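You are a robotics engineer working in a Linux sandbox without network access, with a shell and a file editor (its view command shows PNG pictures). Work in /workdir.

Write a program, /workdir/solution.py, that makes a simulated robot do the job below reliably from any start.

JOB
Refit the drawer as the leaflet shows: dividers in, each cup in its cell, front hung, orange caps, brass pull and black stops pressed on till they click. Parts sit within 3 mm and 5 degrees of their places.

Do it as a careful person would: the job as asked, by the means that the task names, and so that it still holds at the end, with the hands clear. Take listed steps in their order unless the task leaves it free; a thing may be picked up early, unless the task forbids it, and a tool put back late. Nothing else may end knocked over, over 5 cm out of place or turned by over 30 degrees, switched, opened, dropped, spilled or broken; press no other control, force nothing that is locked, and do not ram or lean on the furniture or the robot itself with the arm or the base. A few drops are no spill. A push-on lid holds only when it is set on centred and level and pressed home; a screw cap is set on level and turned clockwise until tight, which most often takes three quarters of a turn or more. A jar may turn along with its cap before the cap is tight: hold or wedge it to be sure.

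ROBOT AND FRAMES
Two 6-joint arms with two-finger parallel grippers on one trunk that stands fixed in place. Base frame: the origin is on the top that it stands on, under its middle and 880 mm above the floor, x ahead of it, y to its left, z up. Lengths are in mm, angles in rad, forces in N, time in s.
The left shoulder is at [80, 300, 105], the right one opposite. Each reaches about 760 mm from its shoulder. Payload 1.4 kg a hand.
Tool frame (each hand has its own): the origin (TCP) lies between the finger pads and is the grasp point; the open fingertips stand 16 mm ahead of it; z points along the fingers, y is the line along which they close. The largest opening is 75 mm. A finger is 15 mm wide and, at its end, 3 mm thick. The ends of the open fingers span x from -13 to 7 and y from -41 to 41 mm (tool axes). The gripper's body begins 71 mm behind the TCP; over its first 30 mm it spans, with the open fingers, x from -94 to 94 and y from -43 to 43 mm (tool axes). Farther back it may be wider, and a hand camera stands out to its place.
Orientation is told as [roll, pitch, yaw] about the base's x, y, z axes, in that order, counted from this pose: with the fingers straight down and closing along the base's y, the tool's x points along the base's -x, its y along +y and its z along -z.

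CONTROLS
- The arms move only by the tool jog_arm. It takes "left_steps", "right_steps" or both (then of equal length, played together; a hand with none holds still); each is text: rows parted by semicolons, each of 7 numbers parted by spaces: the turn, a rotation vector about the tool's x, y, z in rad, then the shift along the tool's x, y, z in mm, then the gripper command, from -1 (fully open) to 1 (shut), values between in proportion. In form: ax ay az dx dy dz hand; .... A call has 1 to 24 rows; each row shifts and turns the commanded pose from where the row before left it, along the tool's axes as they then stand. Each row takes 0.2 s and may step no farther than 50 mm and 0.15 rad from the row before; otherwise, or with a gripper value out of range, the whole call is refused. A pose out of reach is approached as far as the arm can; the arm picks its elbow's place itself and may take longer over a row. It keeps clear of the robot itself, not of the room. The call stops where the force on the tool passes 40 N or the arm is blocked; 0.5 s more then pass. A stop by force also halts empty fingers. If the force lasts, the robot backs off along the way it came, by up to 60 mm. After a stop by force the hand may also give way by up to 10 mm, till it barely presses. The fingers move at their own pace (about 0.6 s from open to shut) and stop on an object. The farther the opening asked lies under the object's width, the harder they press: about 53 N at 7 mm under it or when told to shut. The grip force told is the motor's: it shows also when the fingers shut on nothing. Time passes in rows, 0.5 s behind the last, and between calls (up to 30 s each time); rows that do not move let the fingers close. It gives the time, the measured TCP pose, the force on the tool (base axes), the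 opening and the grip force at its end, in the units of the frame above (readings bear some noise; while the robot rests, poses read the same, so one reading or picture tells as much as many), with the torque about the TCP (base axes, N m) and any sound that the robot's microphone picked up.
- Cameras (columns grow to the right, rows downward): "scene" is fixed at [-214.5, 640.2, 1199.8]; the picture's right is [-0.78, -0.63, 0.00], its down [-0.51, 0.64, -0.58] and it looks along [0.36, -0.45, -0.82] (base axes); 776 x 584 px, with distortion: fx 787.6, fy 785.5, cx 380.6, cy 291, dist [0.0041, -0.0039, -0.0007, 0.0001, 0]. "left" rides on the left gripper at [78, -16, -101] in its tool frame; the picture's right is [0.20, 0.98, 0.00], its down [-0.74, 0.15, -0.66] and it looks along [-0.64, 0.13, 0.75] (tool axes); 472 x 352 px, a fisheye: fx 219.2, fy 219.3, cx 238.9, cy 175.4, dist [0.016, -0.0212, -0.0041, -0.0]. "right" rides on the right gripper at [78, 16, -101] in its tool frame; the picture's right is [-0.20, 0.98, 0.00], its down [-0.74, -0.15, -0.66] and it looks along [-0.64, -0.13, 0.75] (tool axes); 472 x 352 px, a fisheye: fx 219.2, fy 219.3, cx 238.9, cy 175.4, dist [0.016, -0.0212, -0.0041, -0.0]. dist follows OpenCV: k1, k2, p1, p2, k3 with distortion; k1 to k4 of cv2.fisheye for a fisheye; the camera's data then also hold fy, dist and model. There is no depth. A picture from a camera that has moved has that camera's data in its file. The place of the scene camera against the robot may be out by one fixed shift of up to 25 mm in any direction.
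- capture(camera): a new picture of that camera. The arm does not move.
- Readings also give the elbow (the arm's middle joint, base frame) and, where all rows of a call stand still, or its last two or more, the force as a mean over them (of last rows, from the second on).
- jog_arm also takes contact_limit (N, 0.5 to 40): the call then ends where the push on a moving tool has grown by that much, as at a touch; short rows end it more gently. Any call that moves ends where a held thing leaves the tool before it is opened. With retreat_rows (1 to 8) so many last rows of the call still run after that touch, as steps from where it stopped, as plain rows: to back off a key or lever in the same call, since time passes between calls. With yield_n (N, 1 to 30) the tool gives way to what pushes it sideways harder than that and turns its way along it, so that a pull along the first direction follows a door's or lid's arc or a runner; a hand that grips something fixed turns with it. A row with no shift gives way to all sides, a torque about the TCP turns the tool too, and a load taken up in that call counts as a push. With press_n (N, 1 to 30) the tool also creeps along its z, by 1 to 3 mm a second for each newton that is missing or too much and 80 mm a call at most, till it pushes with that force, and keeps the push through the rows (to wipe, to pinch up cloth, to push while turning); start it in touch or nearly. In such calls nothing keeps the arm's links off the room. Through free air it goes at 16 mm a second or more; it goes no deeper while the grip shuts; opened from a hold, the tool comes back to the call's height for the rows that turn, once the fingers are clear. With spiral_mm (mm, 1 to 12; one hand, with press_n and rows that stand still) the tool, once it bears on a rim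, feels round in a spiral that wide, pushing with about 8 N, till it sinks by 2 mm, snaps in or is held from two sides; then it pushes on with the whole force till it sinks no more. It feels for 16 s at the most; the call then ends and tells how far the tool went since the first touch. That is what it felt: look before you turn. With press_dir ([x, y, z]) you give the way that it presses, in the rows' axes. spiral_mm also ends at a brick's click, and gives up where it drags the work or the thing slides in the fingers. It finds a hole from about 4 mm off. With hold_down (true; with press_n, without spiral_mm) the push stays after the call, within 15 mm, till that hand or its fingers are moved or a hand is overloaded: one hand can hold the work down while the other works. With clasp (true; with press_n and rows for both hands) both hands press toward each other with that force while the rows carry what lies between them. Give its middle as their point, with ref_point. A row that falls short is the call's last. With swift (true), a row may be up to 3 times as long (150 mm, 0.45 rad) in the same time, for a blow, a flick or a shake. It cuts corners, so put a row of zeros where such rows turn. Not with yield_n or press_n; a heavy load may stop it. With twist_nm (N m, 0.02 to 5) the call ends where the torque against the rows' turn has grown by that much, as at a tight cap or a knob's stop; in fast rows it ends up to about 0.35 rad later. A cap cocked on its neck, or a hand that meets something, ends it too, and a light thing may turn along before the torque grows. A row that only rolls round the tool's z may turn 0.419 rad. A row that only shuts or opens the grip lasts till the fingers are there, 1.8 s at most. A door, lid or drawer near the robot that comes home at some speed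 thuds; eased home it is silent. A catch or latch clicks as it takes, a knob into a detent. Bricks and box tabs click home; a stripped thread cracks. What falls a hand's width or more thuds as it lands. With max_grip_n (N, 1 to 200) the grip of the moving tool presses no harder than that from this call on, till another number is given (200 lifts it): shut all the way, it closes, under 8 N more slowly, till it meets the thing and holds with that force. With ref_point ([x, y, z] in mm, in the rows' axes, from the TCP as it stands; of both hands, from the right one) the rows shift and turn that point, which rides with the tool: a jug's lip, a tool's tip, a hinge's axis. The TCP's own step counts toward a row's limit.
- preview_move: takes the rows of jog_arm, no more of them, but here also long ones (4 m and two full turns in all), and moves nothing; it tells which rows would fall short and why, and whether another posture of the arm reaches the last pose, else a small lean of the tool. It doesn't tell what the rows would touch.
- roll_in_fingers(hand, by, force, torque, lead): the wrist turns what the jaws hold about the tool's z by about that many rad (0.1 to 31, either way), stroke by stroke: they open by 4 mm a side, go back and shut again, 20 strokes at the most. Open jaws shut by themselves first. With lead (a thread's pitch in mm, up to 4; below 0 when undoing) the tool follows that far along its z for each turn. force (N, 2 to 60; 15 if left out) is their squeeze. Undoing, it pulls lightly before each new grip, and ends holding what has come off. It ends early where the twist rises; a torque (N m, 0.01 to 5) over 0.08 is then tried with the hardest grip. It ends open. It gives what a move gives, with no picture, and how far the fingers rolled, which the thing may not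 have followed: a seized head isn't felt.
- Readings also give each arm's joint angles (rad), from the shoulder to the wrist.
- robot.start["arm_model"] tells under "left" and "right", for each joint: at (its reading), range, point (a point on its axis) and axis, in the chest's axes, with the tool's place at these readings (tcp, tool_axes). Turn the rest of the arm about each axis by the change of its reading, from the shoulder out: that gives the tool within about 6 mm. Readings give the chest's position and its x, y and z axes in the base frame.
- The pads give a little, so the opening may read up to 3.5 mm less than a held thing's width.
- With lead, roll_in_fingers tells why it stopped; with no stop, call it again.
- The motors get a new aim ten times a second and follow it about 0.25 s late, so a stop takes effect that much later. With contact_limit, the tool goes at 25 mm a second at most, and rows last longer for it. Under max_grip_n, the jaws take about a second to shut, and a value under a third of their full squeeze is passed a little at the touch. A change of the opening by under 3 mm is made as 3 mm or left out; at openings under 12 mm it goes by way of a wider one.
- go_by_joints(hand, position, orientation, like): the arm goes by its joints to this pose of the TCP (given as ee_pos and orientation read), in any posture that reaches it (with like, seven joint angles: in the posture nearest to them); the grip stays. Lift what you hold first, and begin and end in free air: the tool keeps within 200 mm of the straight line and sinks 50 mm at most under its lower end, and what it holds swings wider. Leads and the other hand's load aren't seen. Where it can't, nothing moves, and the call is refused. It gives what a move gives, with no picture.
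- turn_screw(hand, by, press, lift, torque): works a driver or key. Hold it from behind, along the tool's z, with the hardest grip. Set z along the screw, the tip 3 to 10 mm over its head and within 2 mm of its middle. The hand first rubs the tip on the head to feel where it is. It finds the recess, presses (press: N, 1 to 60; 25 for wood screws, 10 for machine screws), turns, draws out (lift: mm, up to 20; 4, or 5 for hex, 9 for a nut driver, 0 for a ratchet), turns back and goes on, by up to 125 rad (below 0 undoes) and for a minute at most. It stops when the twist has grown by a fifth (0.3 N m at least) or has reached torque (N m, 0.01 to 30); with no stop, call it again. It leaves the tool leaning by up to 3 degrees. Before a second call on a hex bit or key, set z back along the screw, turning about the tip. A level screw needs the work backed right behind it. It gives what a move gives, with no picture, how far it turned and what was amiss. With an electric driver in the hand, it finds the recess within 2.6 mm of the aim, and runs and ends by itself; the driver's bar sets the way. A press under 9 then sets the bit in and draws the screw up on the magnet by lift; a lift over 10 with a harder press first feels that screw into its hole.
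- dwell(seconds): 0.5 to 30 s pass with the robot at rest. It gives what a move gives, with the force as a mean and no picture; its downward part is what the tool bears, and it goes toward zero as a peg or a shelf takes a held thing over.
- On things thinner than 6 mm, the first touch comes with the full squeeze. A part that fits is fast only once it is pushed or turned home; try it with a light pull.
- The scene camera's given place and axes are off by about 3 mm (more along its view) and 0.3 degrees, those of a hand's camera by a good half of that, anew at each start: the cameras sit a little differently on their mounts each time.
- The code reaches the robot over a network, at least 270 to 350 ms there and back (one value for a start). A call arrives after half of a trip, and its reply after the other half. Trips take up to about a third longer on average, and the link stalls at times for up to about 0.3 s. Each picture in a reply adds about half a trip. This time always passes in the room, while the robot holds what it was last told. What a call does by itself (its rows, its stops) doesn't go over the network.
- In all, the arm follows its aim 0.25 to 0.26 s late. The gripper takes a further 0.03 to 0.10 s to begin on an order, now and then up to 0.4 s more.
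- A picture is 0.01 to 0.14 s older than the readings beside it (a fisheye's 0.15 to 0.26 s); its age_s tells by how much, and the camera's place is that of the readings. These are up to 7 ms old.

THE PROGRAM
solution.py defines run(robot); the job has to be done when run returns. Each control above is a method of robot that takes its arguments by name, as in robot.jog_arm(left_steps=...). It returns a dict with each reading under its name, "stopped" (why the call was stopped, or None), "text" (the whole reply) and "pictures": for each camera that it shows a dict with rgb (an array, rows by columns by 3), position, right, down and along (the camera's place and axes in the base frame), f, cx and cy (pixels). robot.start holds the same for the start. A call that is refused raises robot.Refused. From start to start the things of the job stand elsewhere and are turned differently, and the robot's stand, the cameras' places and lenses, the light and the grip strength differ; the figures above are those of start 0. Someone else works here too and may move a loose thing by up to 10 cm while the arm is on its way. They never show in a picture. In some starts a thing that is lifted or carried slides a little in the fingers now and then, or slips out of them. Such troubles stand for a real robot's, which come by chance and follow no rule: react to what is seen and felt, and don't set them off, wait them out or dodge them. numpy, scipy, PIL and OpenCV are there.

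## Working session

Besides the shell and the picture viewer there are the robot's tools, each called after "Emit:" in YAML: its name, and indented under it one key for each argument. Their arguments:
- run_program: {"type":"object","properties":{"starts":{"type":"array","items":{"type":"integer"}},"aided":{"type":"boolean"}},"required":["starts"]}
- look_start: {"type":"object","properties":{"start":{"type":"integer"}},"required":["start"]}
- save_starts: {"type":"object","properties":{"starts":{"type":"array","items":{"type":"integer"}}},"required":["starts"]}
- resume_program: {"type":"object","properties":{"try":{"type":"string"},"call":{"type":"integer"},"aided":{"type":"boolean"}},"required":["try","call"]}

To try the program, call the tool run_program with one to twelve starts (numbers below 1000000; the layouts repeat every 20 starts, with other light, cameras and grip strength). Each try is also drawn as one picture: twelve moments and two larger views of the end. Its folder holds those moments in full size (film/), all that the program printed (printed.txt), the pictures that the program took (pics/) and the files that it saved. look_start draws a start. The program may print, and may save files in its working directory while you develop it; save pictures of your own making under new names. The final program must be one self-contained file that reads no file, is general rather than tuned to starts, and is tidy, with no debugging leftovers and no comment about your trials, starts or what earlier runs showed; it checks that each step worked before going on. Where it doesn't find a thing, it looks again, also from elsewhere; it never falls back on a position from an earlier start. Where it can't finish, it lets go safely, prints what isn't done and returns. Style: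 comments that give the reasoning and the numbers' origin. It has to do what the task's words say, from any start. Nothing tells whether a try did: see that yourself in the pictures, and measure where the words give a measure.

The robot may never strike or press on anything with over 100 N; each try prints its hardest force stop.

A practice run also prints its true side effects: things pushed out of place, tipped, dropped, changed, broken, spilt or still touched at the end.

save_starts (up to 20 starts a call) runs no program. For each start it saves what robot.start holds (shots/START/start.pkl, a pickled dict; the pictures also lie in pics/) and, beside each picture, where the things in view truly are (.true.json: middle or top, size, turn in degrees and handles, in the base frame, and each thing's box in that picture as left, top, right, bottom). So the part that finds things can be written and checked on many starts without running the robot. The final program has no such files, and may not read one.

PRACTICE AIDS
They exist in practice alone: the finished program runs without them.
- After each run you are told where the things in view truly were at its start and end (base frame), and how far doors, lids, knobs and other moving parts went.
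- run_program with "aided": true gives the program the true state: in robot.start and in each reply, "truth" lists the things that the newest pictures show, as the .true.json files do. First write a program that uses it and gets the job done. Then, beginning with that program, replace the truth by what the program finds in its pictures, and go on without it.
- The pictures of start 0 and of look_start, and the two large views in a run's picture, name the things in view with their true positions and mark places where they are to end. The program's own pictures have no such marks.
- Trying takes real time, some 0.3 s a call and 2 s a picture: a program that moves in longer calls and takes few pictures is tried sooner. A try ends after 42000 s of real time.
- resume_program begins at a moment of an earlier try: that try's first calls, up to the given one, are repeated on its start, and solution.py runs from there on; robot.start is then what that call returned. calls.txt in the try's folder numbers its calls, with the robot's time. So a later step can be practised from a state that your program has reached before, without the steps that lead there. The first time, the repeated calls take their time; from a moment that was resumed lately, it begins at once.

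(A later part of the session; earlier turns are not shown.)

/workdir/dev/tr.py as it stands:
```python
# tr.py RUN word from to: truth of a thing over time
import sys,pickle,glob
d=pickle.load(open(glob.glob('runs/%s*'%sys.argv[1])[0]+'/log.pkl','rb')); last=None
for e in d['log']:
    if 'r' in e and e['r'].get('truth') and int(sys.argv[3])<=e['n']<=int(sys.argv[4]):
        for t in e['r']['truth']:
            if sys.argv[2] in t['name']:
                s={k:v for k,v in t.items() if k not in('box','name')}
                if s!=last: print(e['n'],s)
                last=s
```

Emit:
run_program:
  starts: [146,147,148,149,150,151,152,153,154,155,156,157]
  aided: true

```text
start 146: the program ran to its end; ended at 2093 s after 1638 calls; force stops 0; side effects: none; picture: runs/046_start146/film.png
truly, at the start (base frame, mm): long divider middle [330.0, 408.0, 34.0], turned 0.0 degrees; long divider middle [330.0, 371.0, 34.0], turned 0.0 degrees; short divider middle [285.0, 334.0, 34.0], turned 0.0 degrees; short divider middle [285.0, 297.0, 34.0], turned 0.0 degrees; short divider middle [285.0, 260.0, 34.0], turned 0.0 degrees; short divider middle [285.0, 223.0, 34.0], turned 0.0 degrees; sage drawer front panel middle [340.0, -393.0, 62.0], turned 0.0 degrees; red insert cup middle [315.0, -309.0, 42.0], turned -90.0 degrees; blue insert cup middle [315.0, -227.0, 42.0], turned -90.0 degrees; yellow insert cup middle [407.0, -244.0, 42.0], turned -90.0 degrees; white insert cup middle [407.0, -326.0, 42.0], turned -90.0 degrees; brass edge pull middle [183.0, -292.0, 30.0], turned -90.0 degrees; locking cap middle [255.0, -199.0, 24.0], turned 151.0 degrees; rubber stop middle [250.0, -306.0, 23.0], turned -90.0 degrees; locking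 cap middle [250.0, -259.0, 24.0], turned -90.0 degrees; rubber stop middle [180.0, -210.0, 23.0], turned 11.0 degrees
truly, at the end (base frame, mm): long divider middle [263.0, 0.0, 48.0], turned -90.0 degrees; long divider middle [331.0, 0.0, 48.0], turned -90.0 degrees; short divider middle [297.0, 90.0, 48.0], turned 0.0 degrees; short divider middle [297.0, 30.0, 48.0], turned 0.0 degrees; short divider middle [297.0, -30.0, 48.0], turned 0.0 degrees; short divider middle [297.0, -90.0, 48.0], turned 0.0 degrees; sage drawer front panel middle [194.0, 0.0, 74.0], turned -90.0 degrees; red insert cup middle [297.0, 60.0, 56.0], turned -90.0 degrees; blue insert cup middle [366.0, -1.0, 56.0], turned -89.0 degrees; yellow insert cup middle [297.0, -60.0, 56.0], turned -89.0 degrees; white insert cup middle [228.0, 0.0, 56.0], turned -90.0 degrees; brass edge pull middle [169.0, 0.0, 112.0], turned -90.0 degrees; locking cap middle [210.0, -126.0, 97.0], turned -90.0 degrees; rubber stop middle [404.0, -120.0, 93.0], turned -56.0 degrees; locking cap middle [210.0, 126.0, 97.0], turned 61.0 degrees; rubber stop middle [404.0, 120.0, 93.0], turned 161.0 degrees
Setback: the black stop is not where it was.
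Setback: the right arm stopped: stopped in row 4 (right hand): the arm was blocked (hand on something outside); the commanded pose is now the measured one.
The drawer is refitted.

start 147: the program ran to its end; ended at 2372 s after 977 calls; force stops 0; side effects: none; picture: runs/046_start147/film.png
truly, at the start (base frame, mm): long divider middle [330.0, 408.0, 34.0], turned 0.0 degrees; long divider middle [330.0, 371.0, 34.0], turned 0.0 degrees; short divider middle [285.0, 334.0, 34.0], turned 0.0 degrees; short divider middle [285.0, 297.0, 34.0], turned 0.0 degrees; short divider middle [285.0, 260.0, 34.0], turned 0.0 degrees; short divider middle [285.0, 223.0, 34.0], turned 0.0 degrees; sage drawer front panel middle [340.0, -393.0, 62.0], turned 0.0 degrees; red insert cup middle [315.0, -309.0, 42.0], turned -90.0 degrees; blue insert cup middle [315.0, -227.0, 42.0], turned -90.0 degrees; yellow insert cup middle [407.0, -244.0, 42.0], turned -90.0 degrees; white insert cup middle [407.0, -326.0, 42.0], turned -90.0 degrees; brass edge pull middle [183.0, -292.0, 30.0], turned -90.0 degrees; locking cap middle [250.0, -213.0, 24.0], turned -90.0 degrees; rubber stop middle [250.0, -306.0, 23.0], turned -90.0 degrees; locking cap middle [250.0, -259.0, 24.0], turned -90.0 degrees; rubber stop middle [198.0, -200.0, 23.0], turned -45.0 degrees
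truly, at the end (base frame, mm): long divider middle [263.0, 0.0, 48.0], turned -90.0 degrees; long divider middle [331.0, 0.0, 48.0], turned -90.0 degrees; short divider middle [296.0, 90.0, 48.0], turned 0.0 degrees; short divider middle [296.0, 30.0, 48.0], turned 0.0 degrees; short divider middle [297.0, -30.0, 48.0], turned 0.0 degrees; short divider middle [296.0, -90.0, 48.0], turned 0.0 degrees; sage drawer front panel middle [361.0, -366.0, 20.0], turned -93.0 degrees; red insert cup middle [296.0, 60.0, 56.0], turned -90.0 degrees; blue insert cup middle [365.0, -1.0, 56.0], turned -90.0 degrees; yellow insert cup middle [295.0, -61.0, 56.0], turned -90.0 degrees; white insert cup middle [228.0, -1.0, 56.0], turned -90.0 degrees; brass edge pull middle [183.0, -292.0, 30.0], turned -90.0 degrees; locking cap middle [250.0, -213.0, 24.0], turned -90.0 degrees; rubber stop middle [250.0, -306.0, 23.0], turned -90.0 degrees; locking cap middle [250.0, -259.0, 24.0], turned -90.0 degrees; rubber stop middle [198.0, -200.0, 23.0], turned -45.0 degrees
Setback: the short divider is not where it was.
Setback: the right arm stopped: stopped in row 8 (right hand): the held thing left the tool; the commanded pose is now the measured one.
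Setback: the front cannot be found.
Setback: the front cannot be found.
Setback: the front cannot be found.
Setback: the front cannot be found.
Setback: the front cannot be found.
Setback: the fingers missed the front.
Setback: the front cannot be found.
Setback: the front cannot be found.
Setback: the front cannot be found.
Setback: the front cannot be found.
Setback: the front cannot be found.
step 11 <run_path>.Setback: one step failed 12 times

start 148: the program ran to its end; ended at 2330 s after 1795 calls; force stops 0; side effects: none; picture: runs/046_start148/film.png
truly, at the start (base frame, mm): long divider middle [330.0, 408.0, 34.0], turned 0.0 degrees; long divider middle [330.0, 371.0, 34.0], turned 0.0 degrees; short divider middle [285.0, 334.0, 34.0], turned 0.0 degrees; short divider middle [285.0, 297.0, 34.0], turned 0.0 degrees; short divider middle [285.0, 260.0, 34.0], turned 0.0 degrees; short divider middle [285.0, 223.0, 34.0], turned 0.0 degrees; sage drawer front panel middle [340.0, -393.0, 62.0], turned 0.0 degrees; red insert cup middle [315.0, -309.0, 42.0], turned -90.0 degrees; blue insert cup middle [315.0, -227.0, 42.0], turned -90.0 degrees; yellow insert cup middle [407.0, -244.0, 42.0], turned -90.0 degrees; white insert cup middle [407.0, -326.0, 42.0], turned -90.0 degrees; brass edge pull middle [183.0, -292.0, 30.0], turned -90.0 degrees; locking cap middle [250.0, -213.0, 24.0], turned -90.0 degrees; rubber stop middle [250.0, -306.0, 23.0], turned -90.0 degrees; locking cap middle [250.0, -259.0, 24.0], turned -90.0 degrees; rubber stop middle [193.0, -213.0, 23.0], turned -90.0 degrees
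truly, at the end (base frame, mm): long divider middle [263.0, 0.0, 48.0], turned -90.0 degrees; long divider middle [331.0, 0.0, 48.0], turned -90.0 degrees; short divider middle [297.0, 90.0, 48.0], turned 0.0 degrees; short divider middle [297.0, -30.0, 48.0], turned 0.0 degrees; short divider middle [297.0, -90.0, 48.0], turned 0.0 degrees; short divider middle [297.0, 30.0, 48.0], turned 0.0 degrees; sage drawer front panel middle [193.0, 0.0, 74.0], turned -90.0 degrees; red insert cup middle [298.0, 61.0, 56.0], turned -90.0 degrees; blue insert cup middle [366.0, 0.0, 56.0], turned -90.0 degrees; yellow insert cup middle [297.0, -60.0, 56.0], turned -90.0 degrees; white insert cup middle [228.0, 0.0, 56.0], turned -90.0 degrees; brass edge pull middle [169.0, 0.0, 112.0], turned -90.0 degrees; locking cap middle [210.0, -126.0, 97.0], turned -1.0 degrees; rubber stop middle [404.0, -120.0, 93.0], turned 29.0 degrees; locking cap middle [210.0, 126.0, 97.0], turned 90.0 degrees; rubber stop middle [404.0, 120.0, 93.0], turned 59.0 degrees
Setback: the white cup is not where it was.
The drawer is refitted.

start 149: the program ran to its end; ended at 2286 s after 1756 calls; force stops 0; side effects: none; picture: runs/046_start149/film.png
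truly, at the start (base frame, mm): long divider middle [330.0, 408.0, 34.0], turned 0.0 degrees; long divider middle [330.0, 371.0, 34.0], turned 0.0 degrees; short divider middle [285.0, 334.0, 34.0], turned 0.0 degrees; short divider middle [285.0, 297.0, 34.0], turned 0.0 degrees; short divider middle [285.0, 260.0, 34.0], turned 0.0 degrees; short divider middle [285.0, 223.0, 34.0], turned 0.0 degrees; sage drawer front panel middle [340.0, -393.0, 62.0], turned 0.0 degrees; red insert cup middle [315.0, -309.0, 42.0], turned -90.0 degrees; blue insert cup middle [315.0, -227.0, 42.0], turned -90.0 degrees; yellow insert cup middle [407.0, -244.0, 42.0], turned -90.0 degrees; white insert cup middle [407.0, -326.0, 42.0], turned -90.0 degrees; brass edge pull middle [183.0, -292.0, 30.0], turned -90.0 degrees; locking cap middle [239.0, -222.0, 24.0], turned 65.0 degrees; rubber stop middle [250.0, -306.0, 23.0], turned -90.0 degrees; locking cap middle [250.0, -259.0, 24.0], turned -90.0 degrees; rubber stop middle [193.0, -213.0, 23.0], turned -90.0 degrees
truly, at the end (base frame, mm): long divider middle [263.0, 0.0, 48.0], turned -90.0 degrees; long divider middle [331.0, 0.0, 48.0], turned -90.0 degrees; short divider middle [296.0, 90.0, 48.0], turned 0.0 degrees; short divider middle [296.0, -90.0, 48.0], turned 0.0 degrees; short divider middle [296.0, -30.0, 48.0], turned 0.0 degrees; short divider middle [297.0, 30.0, 48.0], turned 0.0 degrees; sage drawer front panel middle [193.0, -1.0, 74.0], turned -90.0 degrees; red insert cup middle [296.0, 60.0, 56.0], turned -90.0 degrees; blue insert cup middle [364.0, -1.0, 56.0], turned -90.0 degrees; yellow insert cup middle [296.0, -61.0, 56.0], turned -90.0 degrees; white insert cup middle [229.0, 0.0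, 56.0], turned -90.0 degrees; brass edge pull middle [168.0, -1.0, 112.0], turned -90.0 degrees; locking cap middle [210.0, 126.0, 97.0], turned -24.0 degrees; rubber stop middle [404.0, -120.0, 93.0], turned 179.0 degrees; locking cap middle [210.0, -126.0, 97.0], turned -61.0 degrees; rubber stop middle [404.0, 120.0, 93.0], turned 60.0 degrees
Setback: the yellow cup is not where it was.
Setback: the left arm stopped: stopped in row 4 (left hand): the arm was blocked (hand on something outside); the commanded pose is now the measured one.
The drawer is refitted.

start 150: the program ran to its end; ended at 2091 s after 1587 calls; force stops 0; side effects: none; picture: runs/046_start150/film.png
truly, at the start (base frame, mm): long divider middle [330.0, 408.0, 34.0], turned 0.0 degrees; long divider middle [330.0, 371.0, 34.0], turned 0.0 degrees; short divider middle [285.0, 334.0, 34.0], turned 0.0 degrees; short divider middle [285.0, 297.0, 34.0], turned 0.0 degrees; short divider middle [285.0, 260.0, 34.0], turned 0.0 degrees; short divider middle [285.0, 223.0, 34.0], turned 0.0 degrees; sage drawer front panel middle [340.0, -393.0, 62.0], turned 0.0 degrees; red insert cup middle [315.0, -309.0, 42.0], turned -90.0 degrees; blue insert cup middle [315.0, -227.0, 42.0], turned -90.0 degrees; yellow insert cup middle [407.0, -244.0, 42.0], turned -90.0 degrees; white insert cup middle [407.0, -326.0, 42.0], turned -90.0 degrees; brass edge pull middle [183.0, -292.0, 30.0], turned -90.0 degrees; locking cap middle [250.0, -213.0, 24.0], turned -90.0 degrees; rubber stop middle [250.0, -306.0, 23.0], turned -90.0 degrees; locking cap middle [250.0, -259.0, 24.0], turned -90.0 degrees; rubber stop middle [195.0, -199.0, 23.0], turned -26.0 degrees
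truly, at the end (base frame, mm): long divider middle [263.0, 0.0, 48.0], turned -90.0 degrees; long divider middle [331.0, 0.0, 48.0], turned -90.0 degrees; short divider middle [296.0, 90.0, 48.0], turned 0.0 degrees; short divider middle [297.0, 30.0, 48.0], turned 0.0 degrees; short divider middle [297.0, -90.0, 48.0], turned 0.0 degrees; short divider middle [297.0, -30.0, 48.0], turned 0.0 degrees; sage drawer front panel middle [194.0, -1.0, 74.0], turned -90.0 degrees; red insert cup middle [298.0, 60.0, 56.0], turned -90.0 degrees; blue insert cup middle [365.0, 0.0, 56.0], turned -92.0 degrees; yellow insert cup middle [296.0, -61.0, 56.0], turned -90.0 degrees; white insert cup middle [228.0, 0.0, 56.0], turned -89.0 degrees; brass edge pull middle [169.0, -1.0, 112.0], turned -90.0 degrees; locking cap middle [210.0, 126.0, 97.0], turned 119.0 degrees; rubber stop middle [404.0, 120.0, 93.0], turned 90.0 degrees; locking cap middle [210.0, -126.0, 97.0], turned -60.0 degrees; rubber stop middle [404.0, -120.0, 93.0], turned -26.0 degrees
The drawer is refitted.

start 151: the program ran to its end; ended at 2029 s after 1531 calls; force stops 0; side effects: none; picture: runs/046_start151/film.png
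truly, at the start (base frame, mm): long divider middle [330.0, 408.0, 34.0], turned 0.0 degrees; long divider middle [330.0, 371.0, 34.0], turned 0.0 degrees; short divider middle [285.0, 334.0, 34.0], turned 0.0 degrees; short divider middle [285.0, 297.0, 34.0], turned 0.0 degrees; short divider middle [285.0, 260.0, 34.0], turned 0.0 degrees; short divider middle [285.0, 223.0, 34.0], turned 0.0 degrees; sage drawer front panel middle [340.0, -393.0, 62.0], turned 0.0 degrees; red insert cup middle [315.0, -309.0, 42.0], turned -90.0 degrees; blue insert cup middle [315.0, -227.0, 42.0], turned -90.0 degrees; yellow insert cup middle [407.0, -244.0, 42.0], turned -90.0 degrees; white insert cup middle [407.0, -326.0, 42.0], turned -90.0 degrees; brass edge pull middle [183.0, -292.0, 30.0], turned -90.0 degrees; locking cap middle [250.0, -213.0, 24.0], turned -90.0 degrees; rubber stop middle [243.0, -298.0, 23.0], turned -41.0 degrees; locking cap middle [250.0, -259.0, 24.0], turned -90.0 degrees; rubber stop middle [193.0, -213.0, 23.0], turned -90.0 degrees
truly, at the end (base frame, mm): long divider middle [263.0, 0.0, 48.0], turned -90.0 degrees; long divider middle [331.0, 0.0, 48.0], turned -90.0 degrees; short divider middle [296.0, 90.0, 48.0], turned 0.0 degrees; short divider middle [297.0, -30.0, 48.0], turned 0.0 degrees; short divider middle [297.0, -90.0, 48.0], turned 0.0 degrees; short divider middle [297.0, 30.0, 48.0], turned 0.0 degrees; sage drawer front panel middle [193.0, -1.0, 74.0], turned -90.0 degrees; red insert cup middle [298.0, 60.0, 56.0], turned -90.0 degrees; blue insert cup middle [365.0, 0.0, 56.0], turned -90.0 degrees; yellow insert cup middle [298.0, -60.0, 56.0], turned -90.0 degrees; white insert cup middle [229.0, -1.0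, 56.0], turned -90.0 degrees; brass edge pull middle [169.0, -1.0, 112.0], turned -90.0 degrees; locking cap middle [210.0, 126.0, 97.0], turned 119.0 degrees; rubber stop middle [404.0, -120.0, 93.0], turned -41.0 degrees; locking cap middle [210.0, -126.0, 97.0], turned -61.0 degrees; rubber stop middle [404.0, 120.0, 93.0], turned 90.0 degrees
Setback: the orange cap is not where it was.
The drawer is refitted.

start 152: the program ran to its end; ended at 2655 s after 2436 calls; force stops 0; side effects: none; picture: runs/046_start152/film.png
truly, at the start (base frame, mm): long divider middle [330.0, 408.0, 34.0], turned 0.0 degrees; long divider middle [330.0, 371.0, 34.0], turned 0.0 degrees; short divider middle [285.0, 334.0, 34.0], turned 0.0 degrees; short divider middle [285.0, 297.0, 34.0], turned 0.0 degrees; short divider middle [285.0, 260.0, 34.0], turned 0.0 degrees; short divider middle [285.0, 223.0, 34.0], turned 0.0 degrees; sage drawer front panel middle [340.0, -393.0, 62.0], turned 0.0 degrees; red insert cup middle [315.0, -309.0, 42.0], turned -90.0 degrees; blue insert cup middle [315.0, -227.0, 42.0], turned -90.0 degrees; yellow insert cup middle [407.0, -244.0, 42.0], turned -90.0 degrees; white insert cup middle [407.0, -326.0, 42.0], turned -90.0 degrees; brass edge pull middle [183.0, -292.0, 30.0], turned -90.0 degrees; locking cap middle [250.0, -213.0, 24.0], turned -90.0 degrees; rubber stop middle [250.0, -306.0, 23.0], turned -90.0 degrees; locking cap middle [250.0, -259.0, 24.0], turned -90.0 degrees; rubber stop middle [193.0, -213.0, 23.0], turned -90.0 degrees
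truly, at the end (base frame, mm): long divider middle [263.0, 0.0, 48.0], turned -90.0 degrees; long divider middle [331.0, 0.0, 48.0], turned -90.0 degrees; short divider middle [297.0, 30.0, 48.0], turned 0.0 degrees; short divider middle [297.0, -30.0, 48.0], turned 0.0 degrees; short divider middle [297.0, -90.0, 48.0], turned 0.0 degrees; short divider middle [297.0, 90.0, 48.0], turned 0.0 degrees; sage drawer front panel middle [193.0, -1.0, 74.0], turned -90.0 degrees; red insert cup middle [298.0, 61.0, 56.0], turned -89.0 degrees; blue insert cup middle [366.0, -1.0, 56.0], turned -90.0 degrees; yellow insert cup middle [297.0, -58.0, 56.0], turned -90.0 degrees; white insert cup middle [228.0, -1.0, 56.0], turned -89.0 degrees; brass edge pull middle [169.0, -1.0, 112.0], turned -90.0 degrees; locking cap middle [210.0, -126.0, 97.0], turned 0.0 degrees; rubber stop middle [404.0, -120.0, 93.0], turned -31.0 degrees; locking cap middle [210.0, 126.0, 97.0], turned -60.0 degrees; rubber stop middle [404.0, 120.0, 93.0], turned 119.0 degrees
Setback: the right arm stopped: no reach.
Setback: the right arm stopped: no reach.
Setback: the right arm stopped: no reach.
The drawer is refitted.

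start 153: the program ran to its end; ended at 2261 s after 1711 calls; force stops 0; side effects: none; picture: runs/046_start153/film.png
truly, at the start (base frame, mm): long divider middle [330.0, 408.0, 34.0], turned 0.0 degrees; long divider middle [330.0, 371.0, 34.0], turned 0.0 degrees; short divider middle [285.0, 334.0, 34.0], turned 0.0 degrees; short divider middle [285.0, 297.0, 34.0], turned 0.0 degrees; short divider middle [285.0, 260.0, 34.0], turned 0.0 degrees; short divider middle [285.0, 223.0, 34.0], turned 0.0 degrees; sage drawer front panel middle [340.0, -393.0, 62.0], turned 0.0 degrees; red insert cup middle [315.0, -309.0, 42.0], turned -90.0 degrees; blue insert cup middle [315.0, -227.0, 42.0], turned -90.0 degrees; yellow insert cup middle [407.0, -244.0, 42.0], turned -90.0 degrees; white insert cup middle [407.0, -326.0, 42.0], turned -90.0 degrees; brass edge pull middle [183.0, -292.0, 30.0], turned -90.0 degrees; locking cap middle [250.0, -213.0, 24.0], turned -90.0 degrees; rubber stop middle [250.0, -306.0, 23.0], turned -90.0 degrees; locking cap middle [232.0, -271.0, 24.0], turned 127.0 degrees; rubber stop middle [193.0, -213.0, 23.0], turned -90.0 degrees
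truly, at the end (base frame, mm): long divider middle [263.0, 0.0, 48.0], turned -90.0 degrees; long divider middle [331.0, 0.0, 48.0], turned -90.0 degrees; short divider middle [297.0, 30.0, 48.0], turned 0.0 degrees; short divider middle [297.0, -30.0, 48.0], turned 0.0 degrees; short divider middle [298.0, -90.0, 48.0], turned 0.0 degrees; short divider middle [296.0, 90.0, 48.0], turned 0.0 degrees; sage drawer front panel middle [193.0, -1.0, 74.0], turned -90.0 degrees; red insert cup middle [298.0, 60.0, 56.0], turned -89.0 degrees; blue insert cup middle [366.0, 0.0, 56.0], turned -90.0 degrees; yellow insert cup middle [298.0, -60.0, 56.0], turned -89.0 degrees; white insert cup middle [228.0, 0.0, 56.0], turned -90.0 degrees; brass edge pull middle [168.0, -1.0, 112.0], turned -90.0 degrees; locking cap middle [210.0, 126.0, 97.0], turned 119.0 degrees; rubber stop middle [404.0, -120.0, 93.0], turned -1.0 degrees; locking cap middle [210.0, -126.0, 97.0], turned 126.0 degrees; rubber stop middle [404.0, 120.0, 93.0], turned 60.0 degrees
The drawer is refitted.

start 154: the program ran to its end; ended at 2124 s after 1508 calls; force stops 0; side effects: none; picture: runs/046_start154/film.png
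truly, at the start (base frame, mm): long divider middle [330.0, 408.0, 34.0], turned 0.0 degrees; long divider middle [330.0, 371.0, 34.0], turned 0.0 degrees; short divider middle [285.0, 334.0, 34.0], turned 0.0 degrees; short divider middle [285.0, 297.0, 34.0], turned 0.0 degrees; short divider middle [285.0, 260.0, 34.0], turned 0.0 degrees; short divider middle [285.0, 223.0, 34.0], turned 0.0 degrees; sage drawer front panel middle [340.0, -393.0, 62.0], turned 0.0 degrees; red insert cup middle [315.0, -309.0, 42.0], turned -90.0 degrees; blue insert cup middle [315.0, -227.0, 42.0], turned -90.0 degrees; yellow insert cup middle [407.0, -244.0, 42.0], turned -90.0 degrees; white insert cup middle [407.0, -326.0, 42.0], turned -90.0 degrees; brass edge pull middle [183.0, -292.0, 30.0], turned -90.0 degrees; locking cap middle [250.0, -213.0, 24.0], turned -90.0 degrees; rubber stop middle [250.0, -306.0, 23.0], turned -90.0 degrees; locking cap middle [250.0, -259.0, 24.0], turned -90.0 degrees; rubber stop middle [193.0, -213.0, 23.0], turned -90.0 degrees
truly, at the end (base frame, mm): long divider middle [262.0, 1.0, 48.0], turned -90.0 degrees; long divider middle [330.0, 1.0, 48.0], turned -90.0 degrees; short divider middle [296.0, 91.0, 48.0], turned 0.0 degrees; short divider middle [296.0, 31.0, 48.0], turned 0.0 degrees; short divider middle [296.0, -29.0, 48.0], turned 0.0 degrees; short divider middle [297.0, -89.0, 48.0], turned 0.0 degrees; sage drawer front panel middle [193.0, 0.0, 74.0], turned -90.0 degrees; red insert cup middle [297.0, 61.0, 56.0], turned -90.0 degrees; blue insert cup middle [364.0, 1.0, 56.0], turned -90.0 degrees; yellow insert cup middle [296.0, -60.0, 56.0], turned -89.0 degrees; white insert cup middle [228.0, 0.0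, 56.0], turned -90.0 degrees; brass edge pull middle [168.0, 0.0, 112.0], turned -89.0 degrees; locking cap middle [210.0, -126.0, 97.0], turned 0.0 degrees; rubber stop middle [404.0, -119.0, 93.0], turned 0.0 degrees; locking cap middle [209.0, 126.0, 97.0], turned 91.0 degrees; rubber stop middle [403.0, 121.0, 93.0], turned 121.0 degrees
Setback: the right arm stopped: no reach.
Setback: the right arm stopped: no reach.
The drawer is refitted.

start 155: the program ran to its end; ended at 2157 s after 1680 calls; force stops 0; side effects: none; picture: runs/046_start155/film.png
truly, at the start (base frame, mm): long divider middle [330.0, 408.0, 34.0], turned 0.0 degrees; long divider middle [330.0, 371.0, 34.0], turned 0.0 degrees; short divider middle [285.0, 334.0, 34.0], turned 0.0 degrees; short divider middle [285.0, 297.0, 34.0], turned 0.0 degrees; short divider middle [285.0, 260.0, 34.0], turned 0.0 degrees; short divider middle [285.0, 223.0, 34.0], turned 0.0 degrees; sage drawer front panel middle [340.0, -393.0, 62.0], turned 0.0 degrees; red insert cup middle [315.0, -309.0, 42.0], turned -90.0 degrees; blue insert cup middle [328.0, -224.0, 42.0], turned 12.0 degrees; yellow insert cup middle [407.0, -244.0, 42.0], turned -90.0 degrees; white insert cup middle [407.0, -326.0, 42.0], turned -90.0 degrees; brass edge pull middle [183.0, -292.0, 30.0], turned -90.0 degrees; locking cap middle [250.0, -213.0, 24.0], turned -90.0 degrees; rubber stop middle [250.0, -306.0, 23.0], turned -90.0 degrees; locking cap middle [250.0, -259.0, 24.0], turned -90.0 degrees; rubber stop middle [193.0, -213.0, 23.0], turned -90.0 degrees
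truly, at the end (base frame, mm): long divider middle [263.0, 0.0, 48.0], turned -90.0 degrees; long divider middle [331.0, 0.0, 48.0], turned -90.0 degrees; short divider middle [296.0, 30.0, 48.0], turned 0.0 degrees; short divider middle [297.0, -30.0, 48.0], turned 0.0 degrees; short divider middle [296.0, -90.0, 48.0], turned 0.0 degrees; short divider middle [296.0, 90.0, 48.0], turned 0.0 degrees; sage drawer front panel middle [193.0, 0.0, 74.0], turned -90.0 degrees; red insert cup middle [296.0, 60.0, 56.0], turned -90.0 degrees; blue insert cup middle [365.0, -1.0, 56.0], turned -90.0 degrees; yellow insert cup middle [297.0, -60.0, 56.0], turned -89.0 degrees; white insert cup middle [228.0, 0.0, 56.0], turned -90.0 degrees; brass edge pull middle [168.0, 0.0, 112.0], turned -90.0 degrees; locking cap middle [210.0, 126.0, 97.0], turned 119.0 degrees; rubber stop middle [404.0, -120.0, 93.0], turned -30.0 degrees; locking cap middle [210.0, -126.0, 97.0], turned -60.0 degrees; rubber stop middle [404.0, 120.0, 93.0], turned 61.0 degrees
Setback: the right arm stopped: no reach.
Setback: the right arm stopped: no reach.
Setback: the right arm stopped: no reach.
The drawer is refitted.

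start 156: the program ran to its end; ended at 2083 s after 1651 calls; force stops 0; side effects: none; picture: runs/046_start156/film.png
truly, at the start (base frame, mm): long divider middle [330.0, 408.0, 34.0], turned 0.0 degrees; long divider middle [330.0, 371.0, 34.0], turned 0.0 degrees; short divider middle [285.0, 334.0, 34.0], turned 0.0 degrees; short divider middle [285.0, 297.0, 34.0], turned 0.0 degrees; short divider middle [285.0, 260.0, 34.0], turned 0.0 degrees; short divider middle [285.0, 223.0, 34.0], turned 0.0 degrees; sage drawer front panel middle [340.0, -393.0, 62.0], turned 0.0 degrees; red insert cup middle [315.0, -309.0, 42.0], turned -90.0 degrees; blue insert cup middle [315.0, -227.0, 42.0], turned -90.0 degrees; yellow insert cup middle [407.0, -244.0, 42.0], turned -90.0 degrees; white insert cup middle [407.0, -326.0, 42.0], turned -90.0 degrees; brass edge pull middle [183.0, -292.0, 30.0], turned -90.0 degrees; locking cap middle [250.0, -213.0, 24.0], turned -90.0 degrees; rubber stop middle [250.0, -306.0, 23.0], turned -90.0 degrees; locking cap middle [250.0, -259.0, 24.0], turned -90.0 degrees; rubber stop middle [193.0, -213.0, 23.0], turned -90.0 degrees
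truly, at the end (base frame, mm): long divider middle [263.0, 0.0, 48.0], turned -90.0 degrees; long divider middle [331.0, 0.0, 48.0], turned -90.0 degrees; short divider middle [296.0, 90.0, 48.0], turned 0.0 degrees; short divider middle [296.0, 30.0, 48.0], turned 0.0 degrees; short divider middle [296.0, -90.0, 48.0], turned 0.0 degrees; short divider middle [296.0, -30.0, 48.0], turned 0.0 degrees; sage drawer front panel middle [193.0, 0.0, 74.0], turned -90.0 degrees; red insert cup middle [297.0, 60.0, 56.0], turned -90.0 degrees; blue insert cup middle [364.0, 0.0, 56.0], turned -90.0 degrees; yellow insert cup middle [296.0, -59.0, 56.0], turned -90.0 degrees; white insert cup middle [228.0, 0.0, 56.0], turned -90.0 degrees; brass edge pull middle [168.0, 0.0, 112.0], turned -90.0 degrees; locking cap middle [210.0, 126.0, 97.0], turned 150.0 degrees; rubber stop middle [404.0, -120.0, 93.0], turned -30.0 degrees; locking cap middle [210.0, -126.0, 97.0], turned -59.0 degrees; rubber stop middle [404.0, 120.0, 93.0], turned -28.0 degrees
The drawer is refitted.

start 157: the program ran to its end; ended at 2122 s after 1649 calls; force stops 0; side effects: none; picture: runs/046_start157/film.png
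truly, at the start (base frame, mm): long divider middle [330.0, 408.0, 34.0], turned 0.0 degrees; long divider middle [330.0, 371.0, 34.0], turned 0.0 degrees; short divider middle [285.0, 334.0, 34.0], turned 0.0 degrees; short divider middle [285.0, 297.0, 34.0], turned 0.0 degrees; short divider middle [285.0, 260.0, 34.0], turned 0.0 degrees; short divider middle [285.0, 223.0, 34.0], turned 0.0 degrees; sage drawer front panel middle [340.0, -393.0, 62.0], turned 0.0 degrees; red insert cup middle [315.0, -309.0, 42.0], turned -90.0 degrees; blue insert cup middle [315.0, -227.0, 42.0], turned -90.0 degrees; yellow insert cup middle [407.0, -244.0, 42.0], turned -90.0 degrees; white insert cup middle [407.0, -326.0, 42.0], turned -90.0 degrees; brass edge pull middle [183.0, -292.0, 30.0], turned -90.0 degrees; locking cap middle [250.0, -213.0, 24.0], turned -90.0 degrees; rubber stop middle [250.0, -306.0, 23.0], turned -90.0 degrees; locking cap middle [250.0, -259.0, 24.0], turned -90.0 degrees; rubber stop middle [193.0, -213.0, 23.0], turned -90.0 degrees
truly, at the end (base frame, mm): long divider middle [263.0, 0.0, 48.0], turned -90.0 degrees; long divider middle [331.0, 0.0, 48.0], turned -90.0 degrees; short divider middle [297.0, 90.0, 48.0], turned 0.0 degrees; short divider middle [297.0, 30.0, 48.0], turned 0.0 degrees; short divider middle [296.0, -90.0, 48.0], turned 0.0 degrees; short divider middle [296.0, -30.0, 48.0], turned 0.0 degrees; sage drawer front panel middle [194.0, 0.0, 74.0], turned -90.0 degrees; red insert cup middle [296.0, 61.0, 56.0], turned -90.0 degrees; blue insert cup middle [366.0, 0.0, 56.0], turned -90.0 degrees; yellow insert cup middle [298.0, -60.0, 56.0], turned -90.0 degrees; white insert cup middle [227.0, 0.0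, 56.0], turned -90.0 degrees; brass edge pull middle [169.0, 0.0, 112.0], turned -90.0 degrees; locking cap middle [210.0, 126.0, 97.0], turned 150.0 degrees; rubber stop middle [404.0, -120.0, 93.0], turned 180.0 degrees; locking cap middle [210.0, -126.0, 97.0], turned -60.0 degrees; rubber stop middle [404.0, 120.0, 93.0], turned 90.0 degrees
Setback: the left arm stopped: no reach.
The drawer is refitted.
```

```bash
cd /workdir; awk '/STEP 11/{f=1} f' runs/046_start147/out.txt | grep -v "look\|route\|opening . 0 -> 0" | cut -c1-170 | head -60; python3 dev/tr.py 046_start147 front 400 9999 | sed "s/'size': \[360.0, 53.0, 92.0\], //" | tail -12
```

```text
[482 964s] === STEP 11 real 3002
[487 973s] grip right front pick [ 339.4 -410.4   95.3] [-0.1 -0.  -0. ] w 18 place [ 339.7 -376.5   94. ] [  0.   -0.  -95.5] RELAY
[487 973s] PICK front
[488 991s]  opening r 38 -> 37.8
[492 997s]  search front 1 fit 0.56 moved [-0.19 -0.54 -0.11 -0.46  0.13  0.28] at [ 339.2 -411.1   17.2] [-0.   0.1 90. ]
[495 1006s]  opening r 0 -> 17.6
[495 1006s]  headroom 32 -> 42
[496 1008s] SET_DOWN
[501 1024s]  measure front 1 fit 0.37 moved [  0.23  -1.57  -1.26 -11.85  -9.77   2.93] at [ 342.4 -378.8   35.3] [-0.5 -0.8 -5.4]
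[501 1024s]  search front 1 fit 0.43 moved [-0.1  -0.39 -2.24 17.95 -4.57 -0.41] at [ 342.3 -379.2   33. ] [ 0.5 -1.  -5.4]
[502 1029s]  follow r push 0 err [ -3   3 -15  13  -6  -1] xyz [ 0.9 -0.3  3.1  6.3 -1.4 -2.4] z 14.1 Fz 6
[502 1029s]  RELEASE
[504 1032s]   opening r 27 -> 26.6
[504 1032s]   headroom 32 -> 42
[506 1035s]  search front 1 fit 0.38 moved [0.04 0.89 0.54 0.29 0.91 0.83] at [ 340.8 -375.4   16.5] [ 0.   0.1 -5.6]
[509 1041s] grip right front pick [ 340.8 -375.4   94.5] [ 0.1 -8.6 84.4] w 18 place [176.   0. 107.] [ 0.  -8.6 90. ] final
[509 1041s] PICK front
[510 1043s]  opening r 38 -> 37.6
[514 1051s]  search front 1 fit 0.52 moved [ 0.63  1.7  -0.14  1.04 -1.68  0.99] at [ 341.4 -373.7   16.4] [ 0.1 -0.  -5.6]
[517 1060s]  opening r 0 -> 17.6
[518 1062s] INSERT
[520 1072s]     <jog_arm> stopped in row 8 (right hand): the held thing left the tool; the commanded pose is now the measured one stopped in row 8 (right hand): the held 
[520 1072s] SETBACK the right arm stopped: stopped in row 8 (right hand): the held thing left the tool; the commanded pose is now the measured one
[524 1080s] FIND front
[536 1095s]   DETECT front None
[536 1095s]  DETECT toppled False [ 401.6 -324.4   50.5] [-105.5   88.    65.3]
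[568 1181s]   DETECT front None
[568 1181s]  DETECT toppled False [ 401.5 -324.5   49.8] [-88.3  87.9  82.6]
[568 1181s] SETBACK the front cannot be found
[568 1181s] FIND front
[580 1227s]   DETECT front None
[580 1227s]  DETECT toppled False [ 315.1 -310.9   57.2] [68.8 88.1 61.6]
[610 1303s]   DETECT front None
[610 1303s]  DETECT toppled False [ 396.1 -322.7   55.5] [-123.1   88.8   44.4]
[610 1303s] SETBACK the front cannot be found
[610 1303s] FIND front
[622 1348s]   DETECT front None
[622 1348s]  DETECT toppled False [ 327.2 -332.1   33.5] [ -3.  -63.7 174.4]
[652 1424s]   DETECT front None
[652 1424s]  DETECT toppled False [ 394.  -345.6   63.4] [-168.6   87.4    3. ]
[652 1424s] SETBACK the front cannot be found
[652 1424s] FIND front
[664 1470s]   DETECT front None
[664 1470s]  DETECT toppled False [ 390.1 -368.5   56.6] [-169.9   74.1    0.1]
[696 1556s]   DETECT front None
[696 1556s]  DETECT toppled False [ 319.1 -322.2   44.3] [-85.2 -79.7 -98.6]
[696 1556s] SETBACK the front cannot be found
[696 1556s] FIND front
[708 1601s]   DETECT front None
[708 1601s]  DETECT toppled False [ 315.2 -319.6   52.9] [85.5 84.9 79.1]
[738 1677s]   DETECT front None
[738 1677s]  DETECT toppled False [ 399.4 -328.2   49.5] [-62.3  85.3 110.7]
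[738 1677s] SETBACK the front cannot be found
[738 1677s] FIND front
[750 1723s]   DETECT front None
[750 1723s]  DETECT toppled True [ 310.2 -364.8   55. ] [60.7 86.  54.9]
[751 1723s] grip right front pick [ 402.8 -374.9   66.2] [ 3.5  4.9 -5.5] w 48 place [ 402.  -374.9  109.5] [  0.  -83.1 -49.2] RELAY
[751 1723s] PICK front
[752 1755s]  opening r 68 -> 68.2
[756 1761s]  search front 1 fit 0.36 moved [ -2.11   3.45   0.15   5.53  -1.94 -11.45] at [ 308.1 -361.4   55.2] [61.9 85.6 55.5]
400 {'centre': [340.0, -393.0, 62.0], 'yaw': 0.0, 'tilt': 0, 'foot_top_z': [16.0, 108.0]}
495 {'centre': [340.0, -394.0, 62.0], 'yaw': 0.0, 'tilt': 1, 'foot_top_z': [16.0, 108.0]}
496 {'centre': [340.0, -394.0, 104.0], 'yaw': 0.0, 'tilt': 0, 'foot_top_z': [58.0, 150.0]}
497 {'centre': [341.0, -394.0, 105.0], 'yaw': 0.0, 'tilt': 0, 'foot_top_z': [58.0, 151.0]}
498 {'centre': [330.0, -375.0, 93.0], 'yaw': -85.0, 'tilt': 6, 'foot_top_z': [41.0, 144.0]}
499 {'centre': [359.0, -380.0, 92.0], 'yaw': -96.0, 'tilt': 0, 'foot_top_z': [45.0, 139.0]}
500 {'centre': [359.0, -380.0, 81.0], 'yaw': -96.0, 'tilt': 0, 'foot_top_z': [34.0, 127.0]}
502 {'centre': [359.0, -377.0, 62.0], 'yaw': -96.0, 'tilt': 1, 'foot_top_z': [16.0, 108.0]}
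504 {'centre': [359.0, -377.0, 62.0], 'yaw': -96.0, 'tilt': 0, 'foot_top_z': [16.0, 108.0]}
518 {'centre': [356.0, -376.0, 93.0], 'yaw': -96.0, 'tilt': 0, 'foot_top_z': [47.0, 139.0]}
519 {'centre': [357.0, -376.0, 94.0], 'yaw': -96.0, 'tilt': 0, 'foot_top_z': [48.0, 140.0]}
520 {'centre': [361.0, -366.0, 20.0], 'yaw': -93.0, 'tilt': 91, 'foot_top_z': [-42.0, 82.0]}
```

View /workdir/runs/046_start147/film.png

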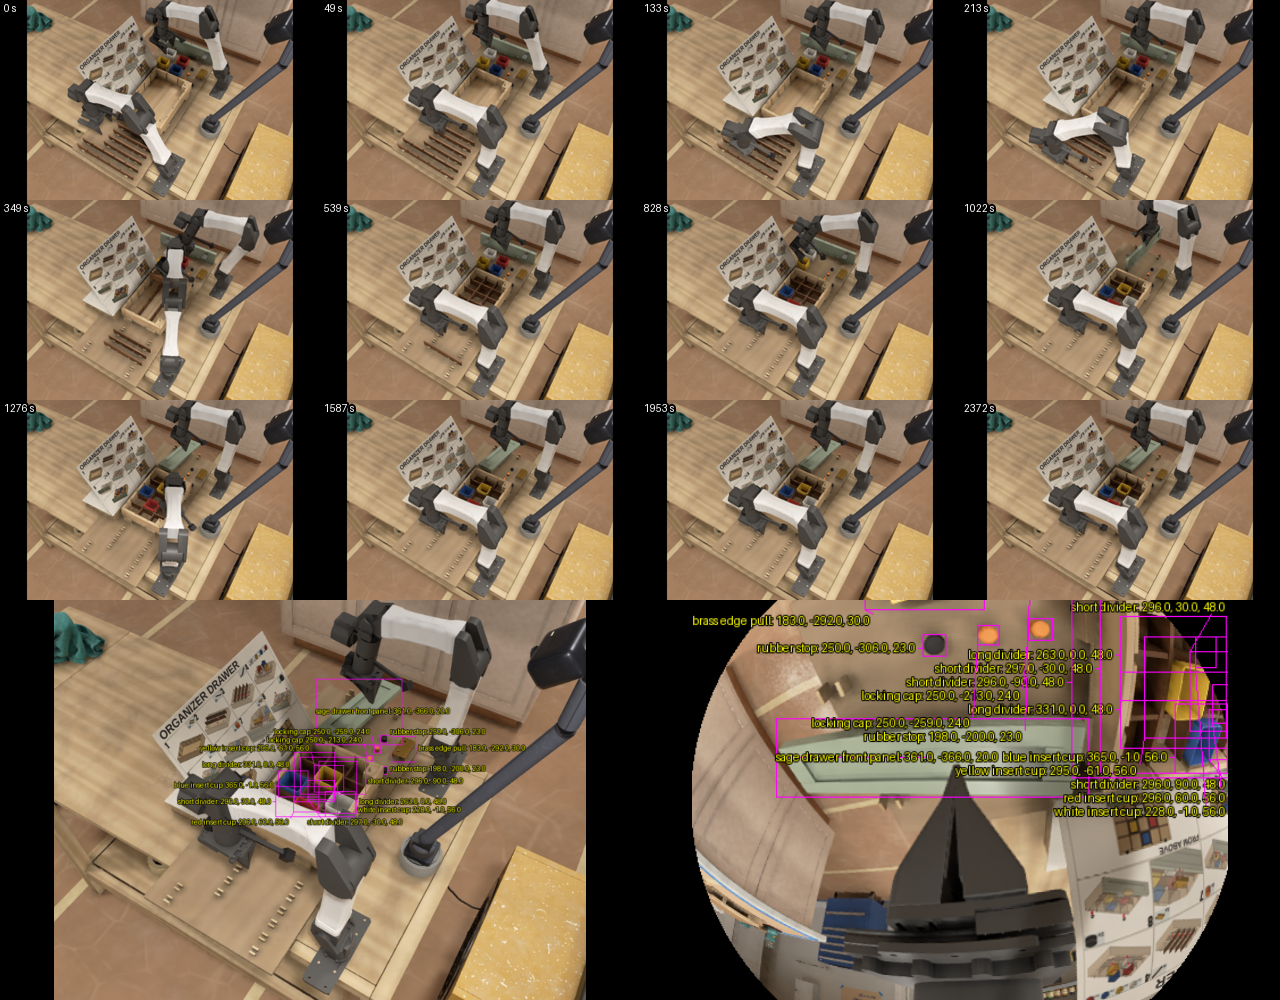

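```bash
cd /workdir; wc -l src/*.py; ls runs | tail -20; ls dev
```

```text
   197 src/a_geometry.py
   343 src/b_kit.py
   215 src/c_vision.py
   397 src/d_arm.py
   414 src/e_bench.py
   460 src/f_skills.py
   134 src/g_job.py
  2160 total
040_start143
040_start144
040_start145
041_start144
042_start144
043_start144
044_start144
045_start144
046_start146
046_start147
046_start148
046_start149
046_start150
046_start151
046_start152
046_start153
046_start154
046_start155
046_start156
046_start157
base.py
brief.py
cam.py
det.py
det2.py
det3.py
dry.py
ed.py
exp1.py
exp2.py
exp3.py
exp4.py
exp5.py
exp6.py
exp7.py
exp8.py
exp9.py
feat.py
fl.py
fl2.py
forces.py
harness.py
inhand.py
kinfit.py
ld.py
leaf.py
lg.sh
lowers.py
mc.py
mc2.py
mc3.py
mdl.py
mont.py
offl.py
pfit.py
poses15.pkl
push.py
pv.py
reloc.py
replay.py
rv_016.pkl
show.py
step.sh
t.py
t1.py
t10.py
t11.py
t12.py
t13.py
t14.py
t15.py
t16.py
t17.py
t18.py
t19.py
t2.py
t20.py
t21.py
t22.py
t23.py
t24.py
t25.py
t26.py
t27.py
t28.py
t3.py
t4.py
t40.py
t41.py
t42.py
t43.py
t44.py
t45.py
t46.py
t47.py
t48.py
t49.py
t5.py
t50.py
t51.py
t52.py
t53.py
t54.py
t6.py
t7.py
t8.py
t9.py
tr.py
trk.py
tv_016.pkl
tv_017.pkl
wrap.py
x_flat.py
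x_lean.py
x_lostfront.py
x_probe.py
x_sync.py
x_topple.py
```

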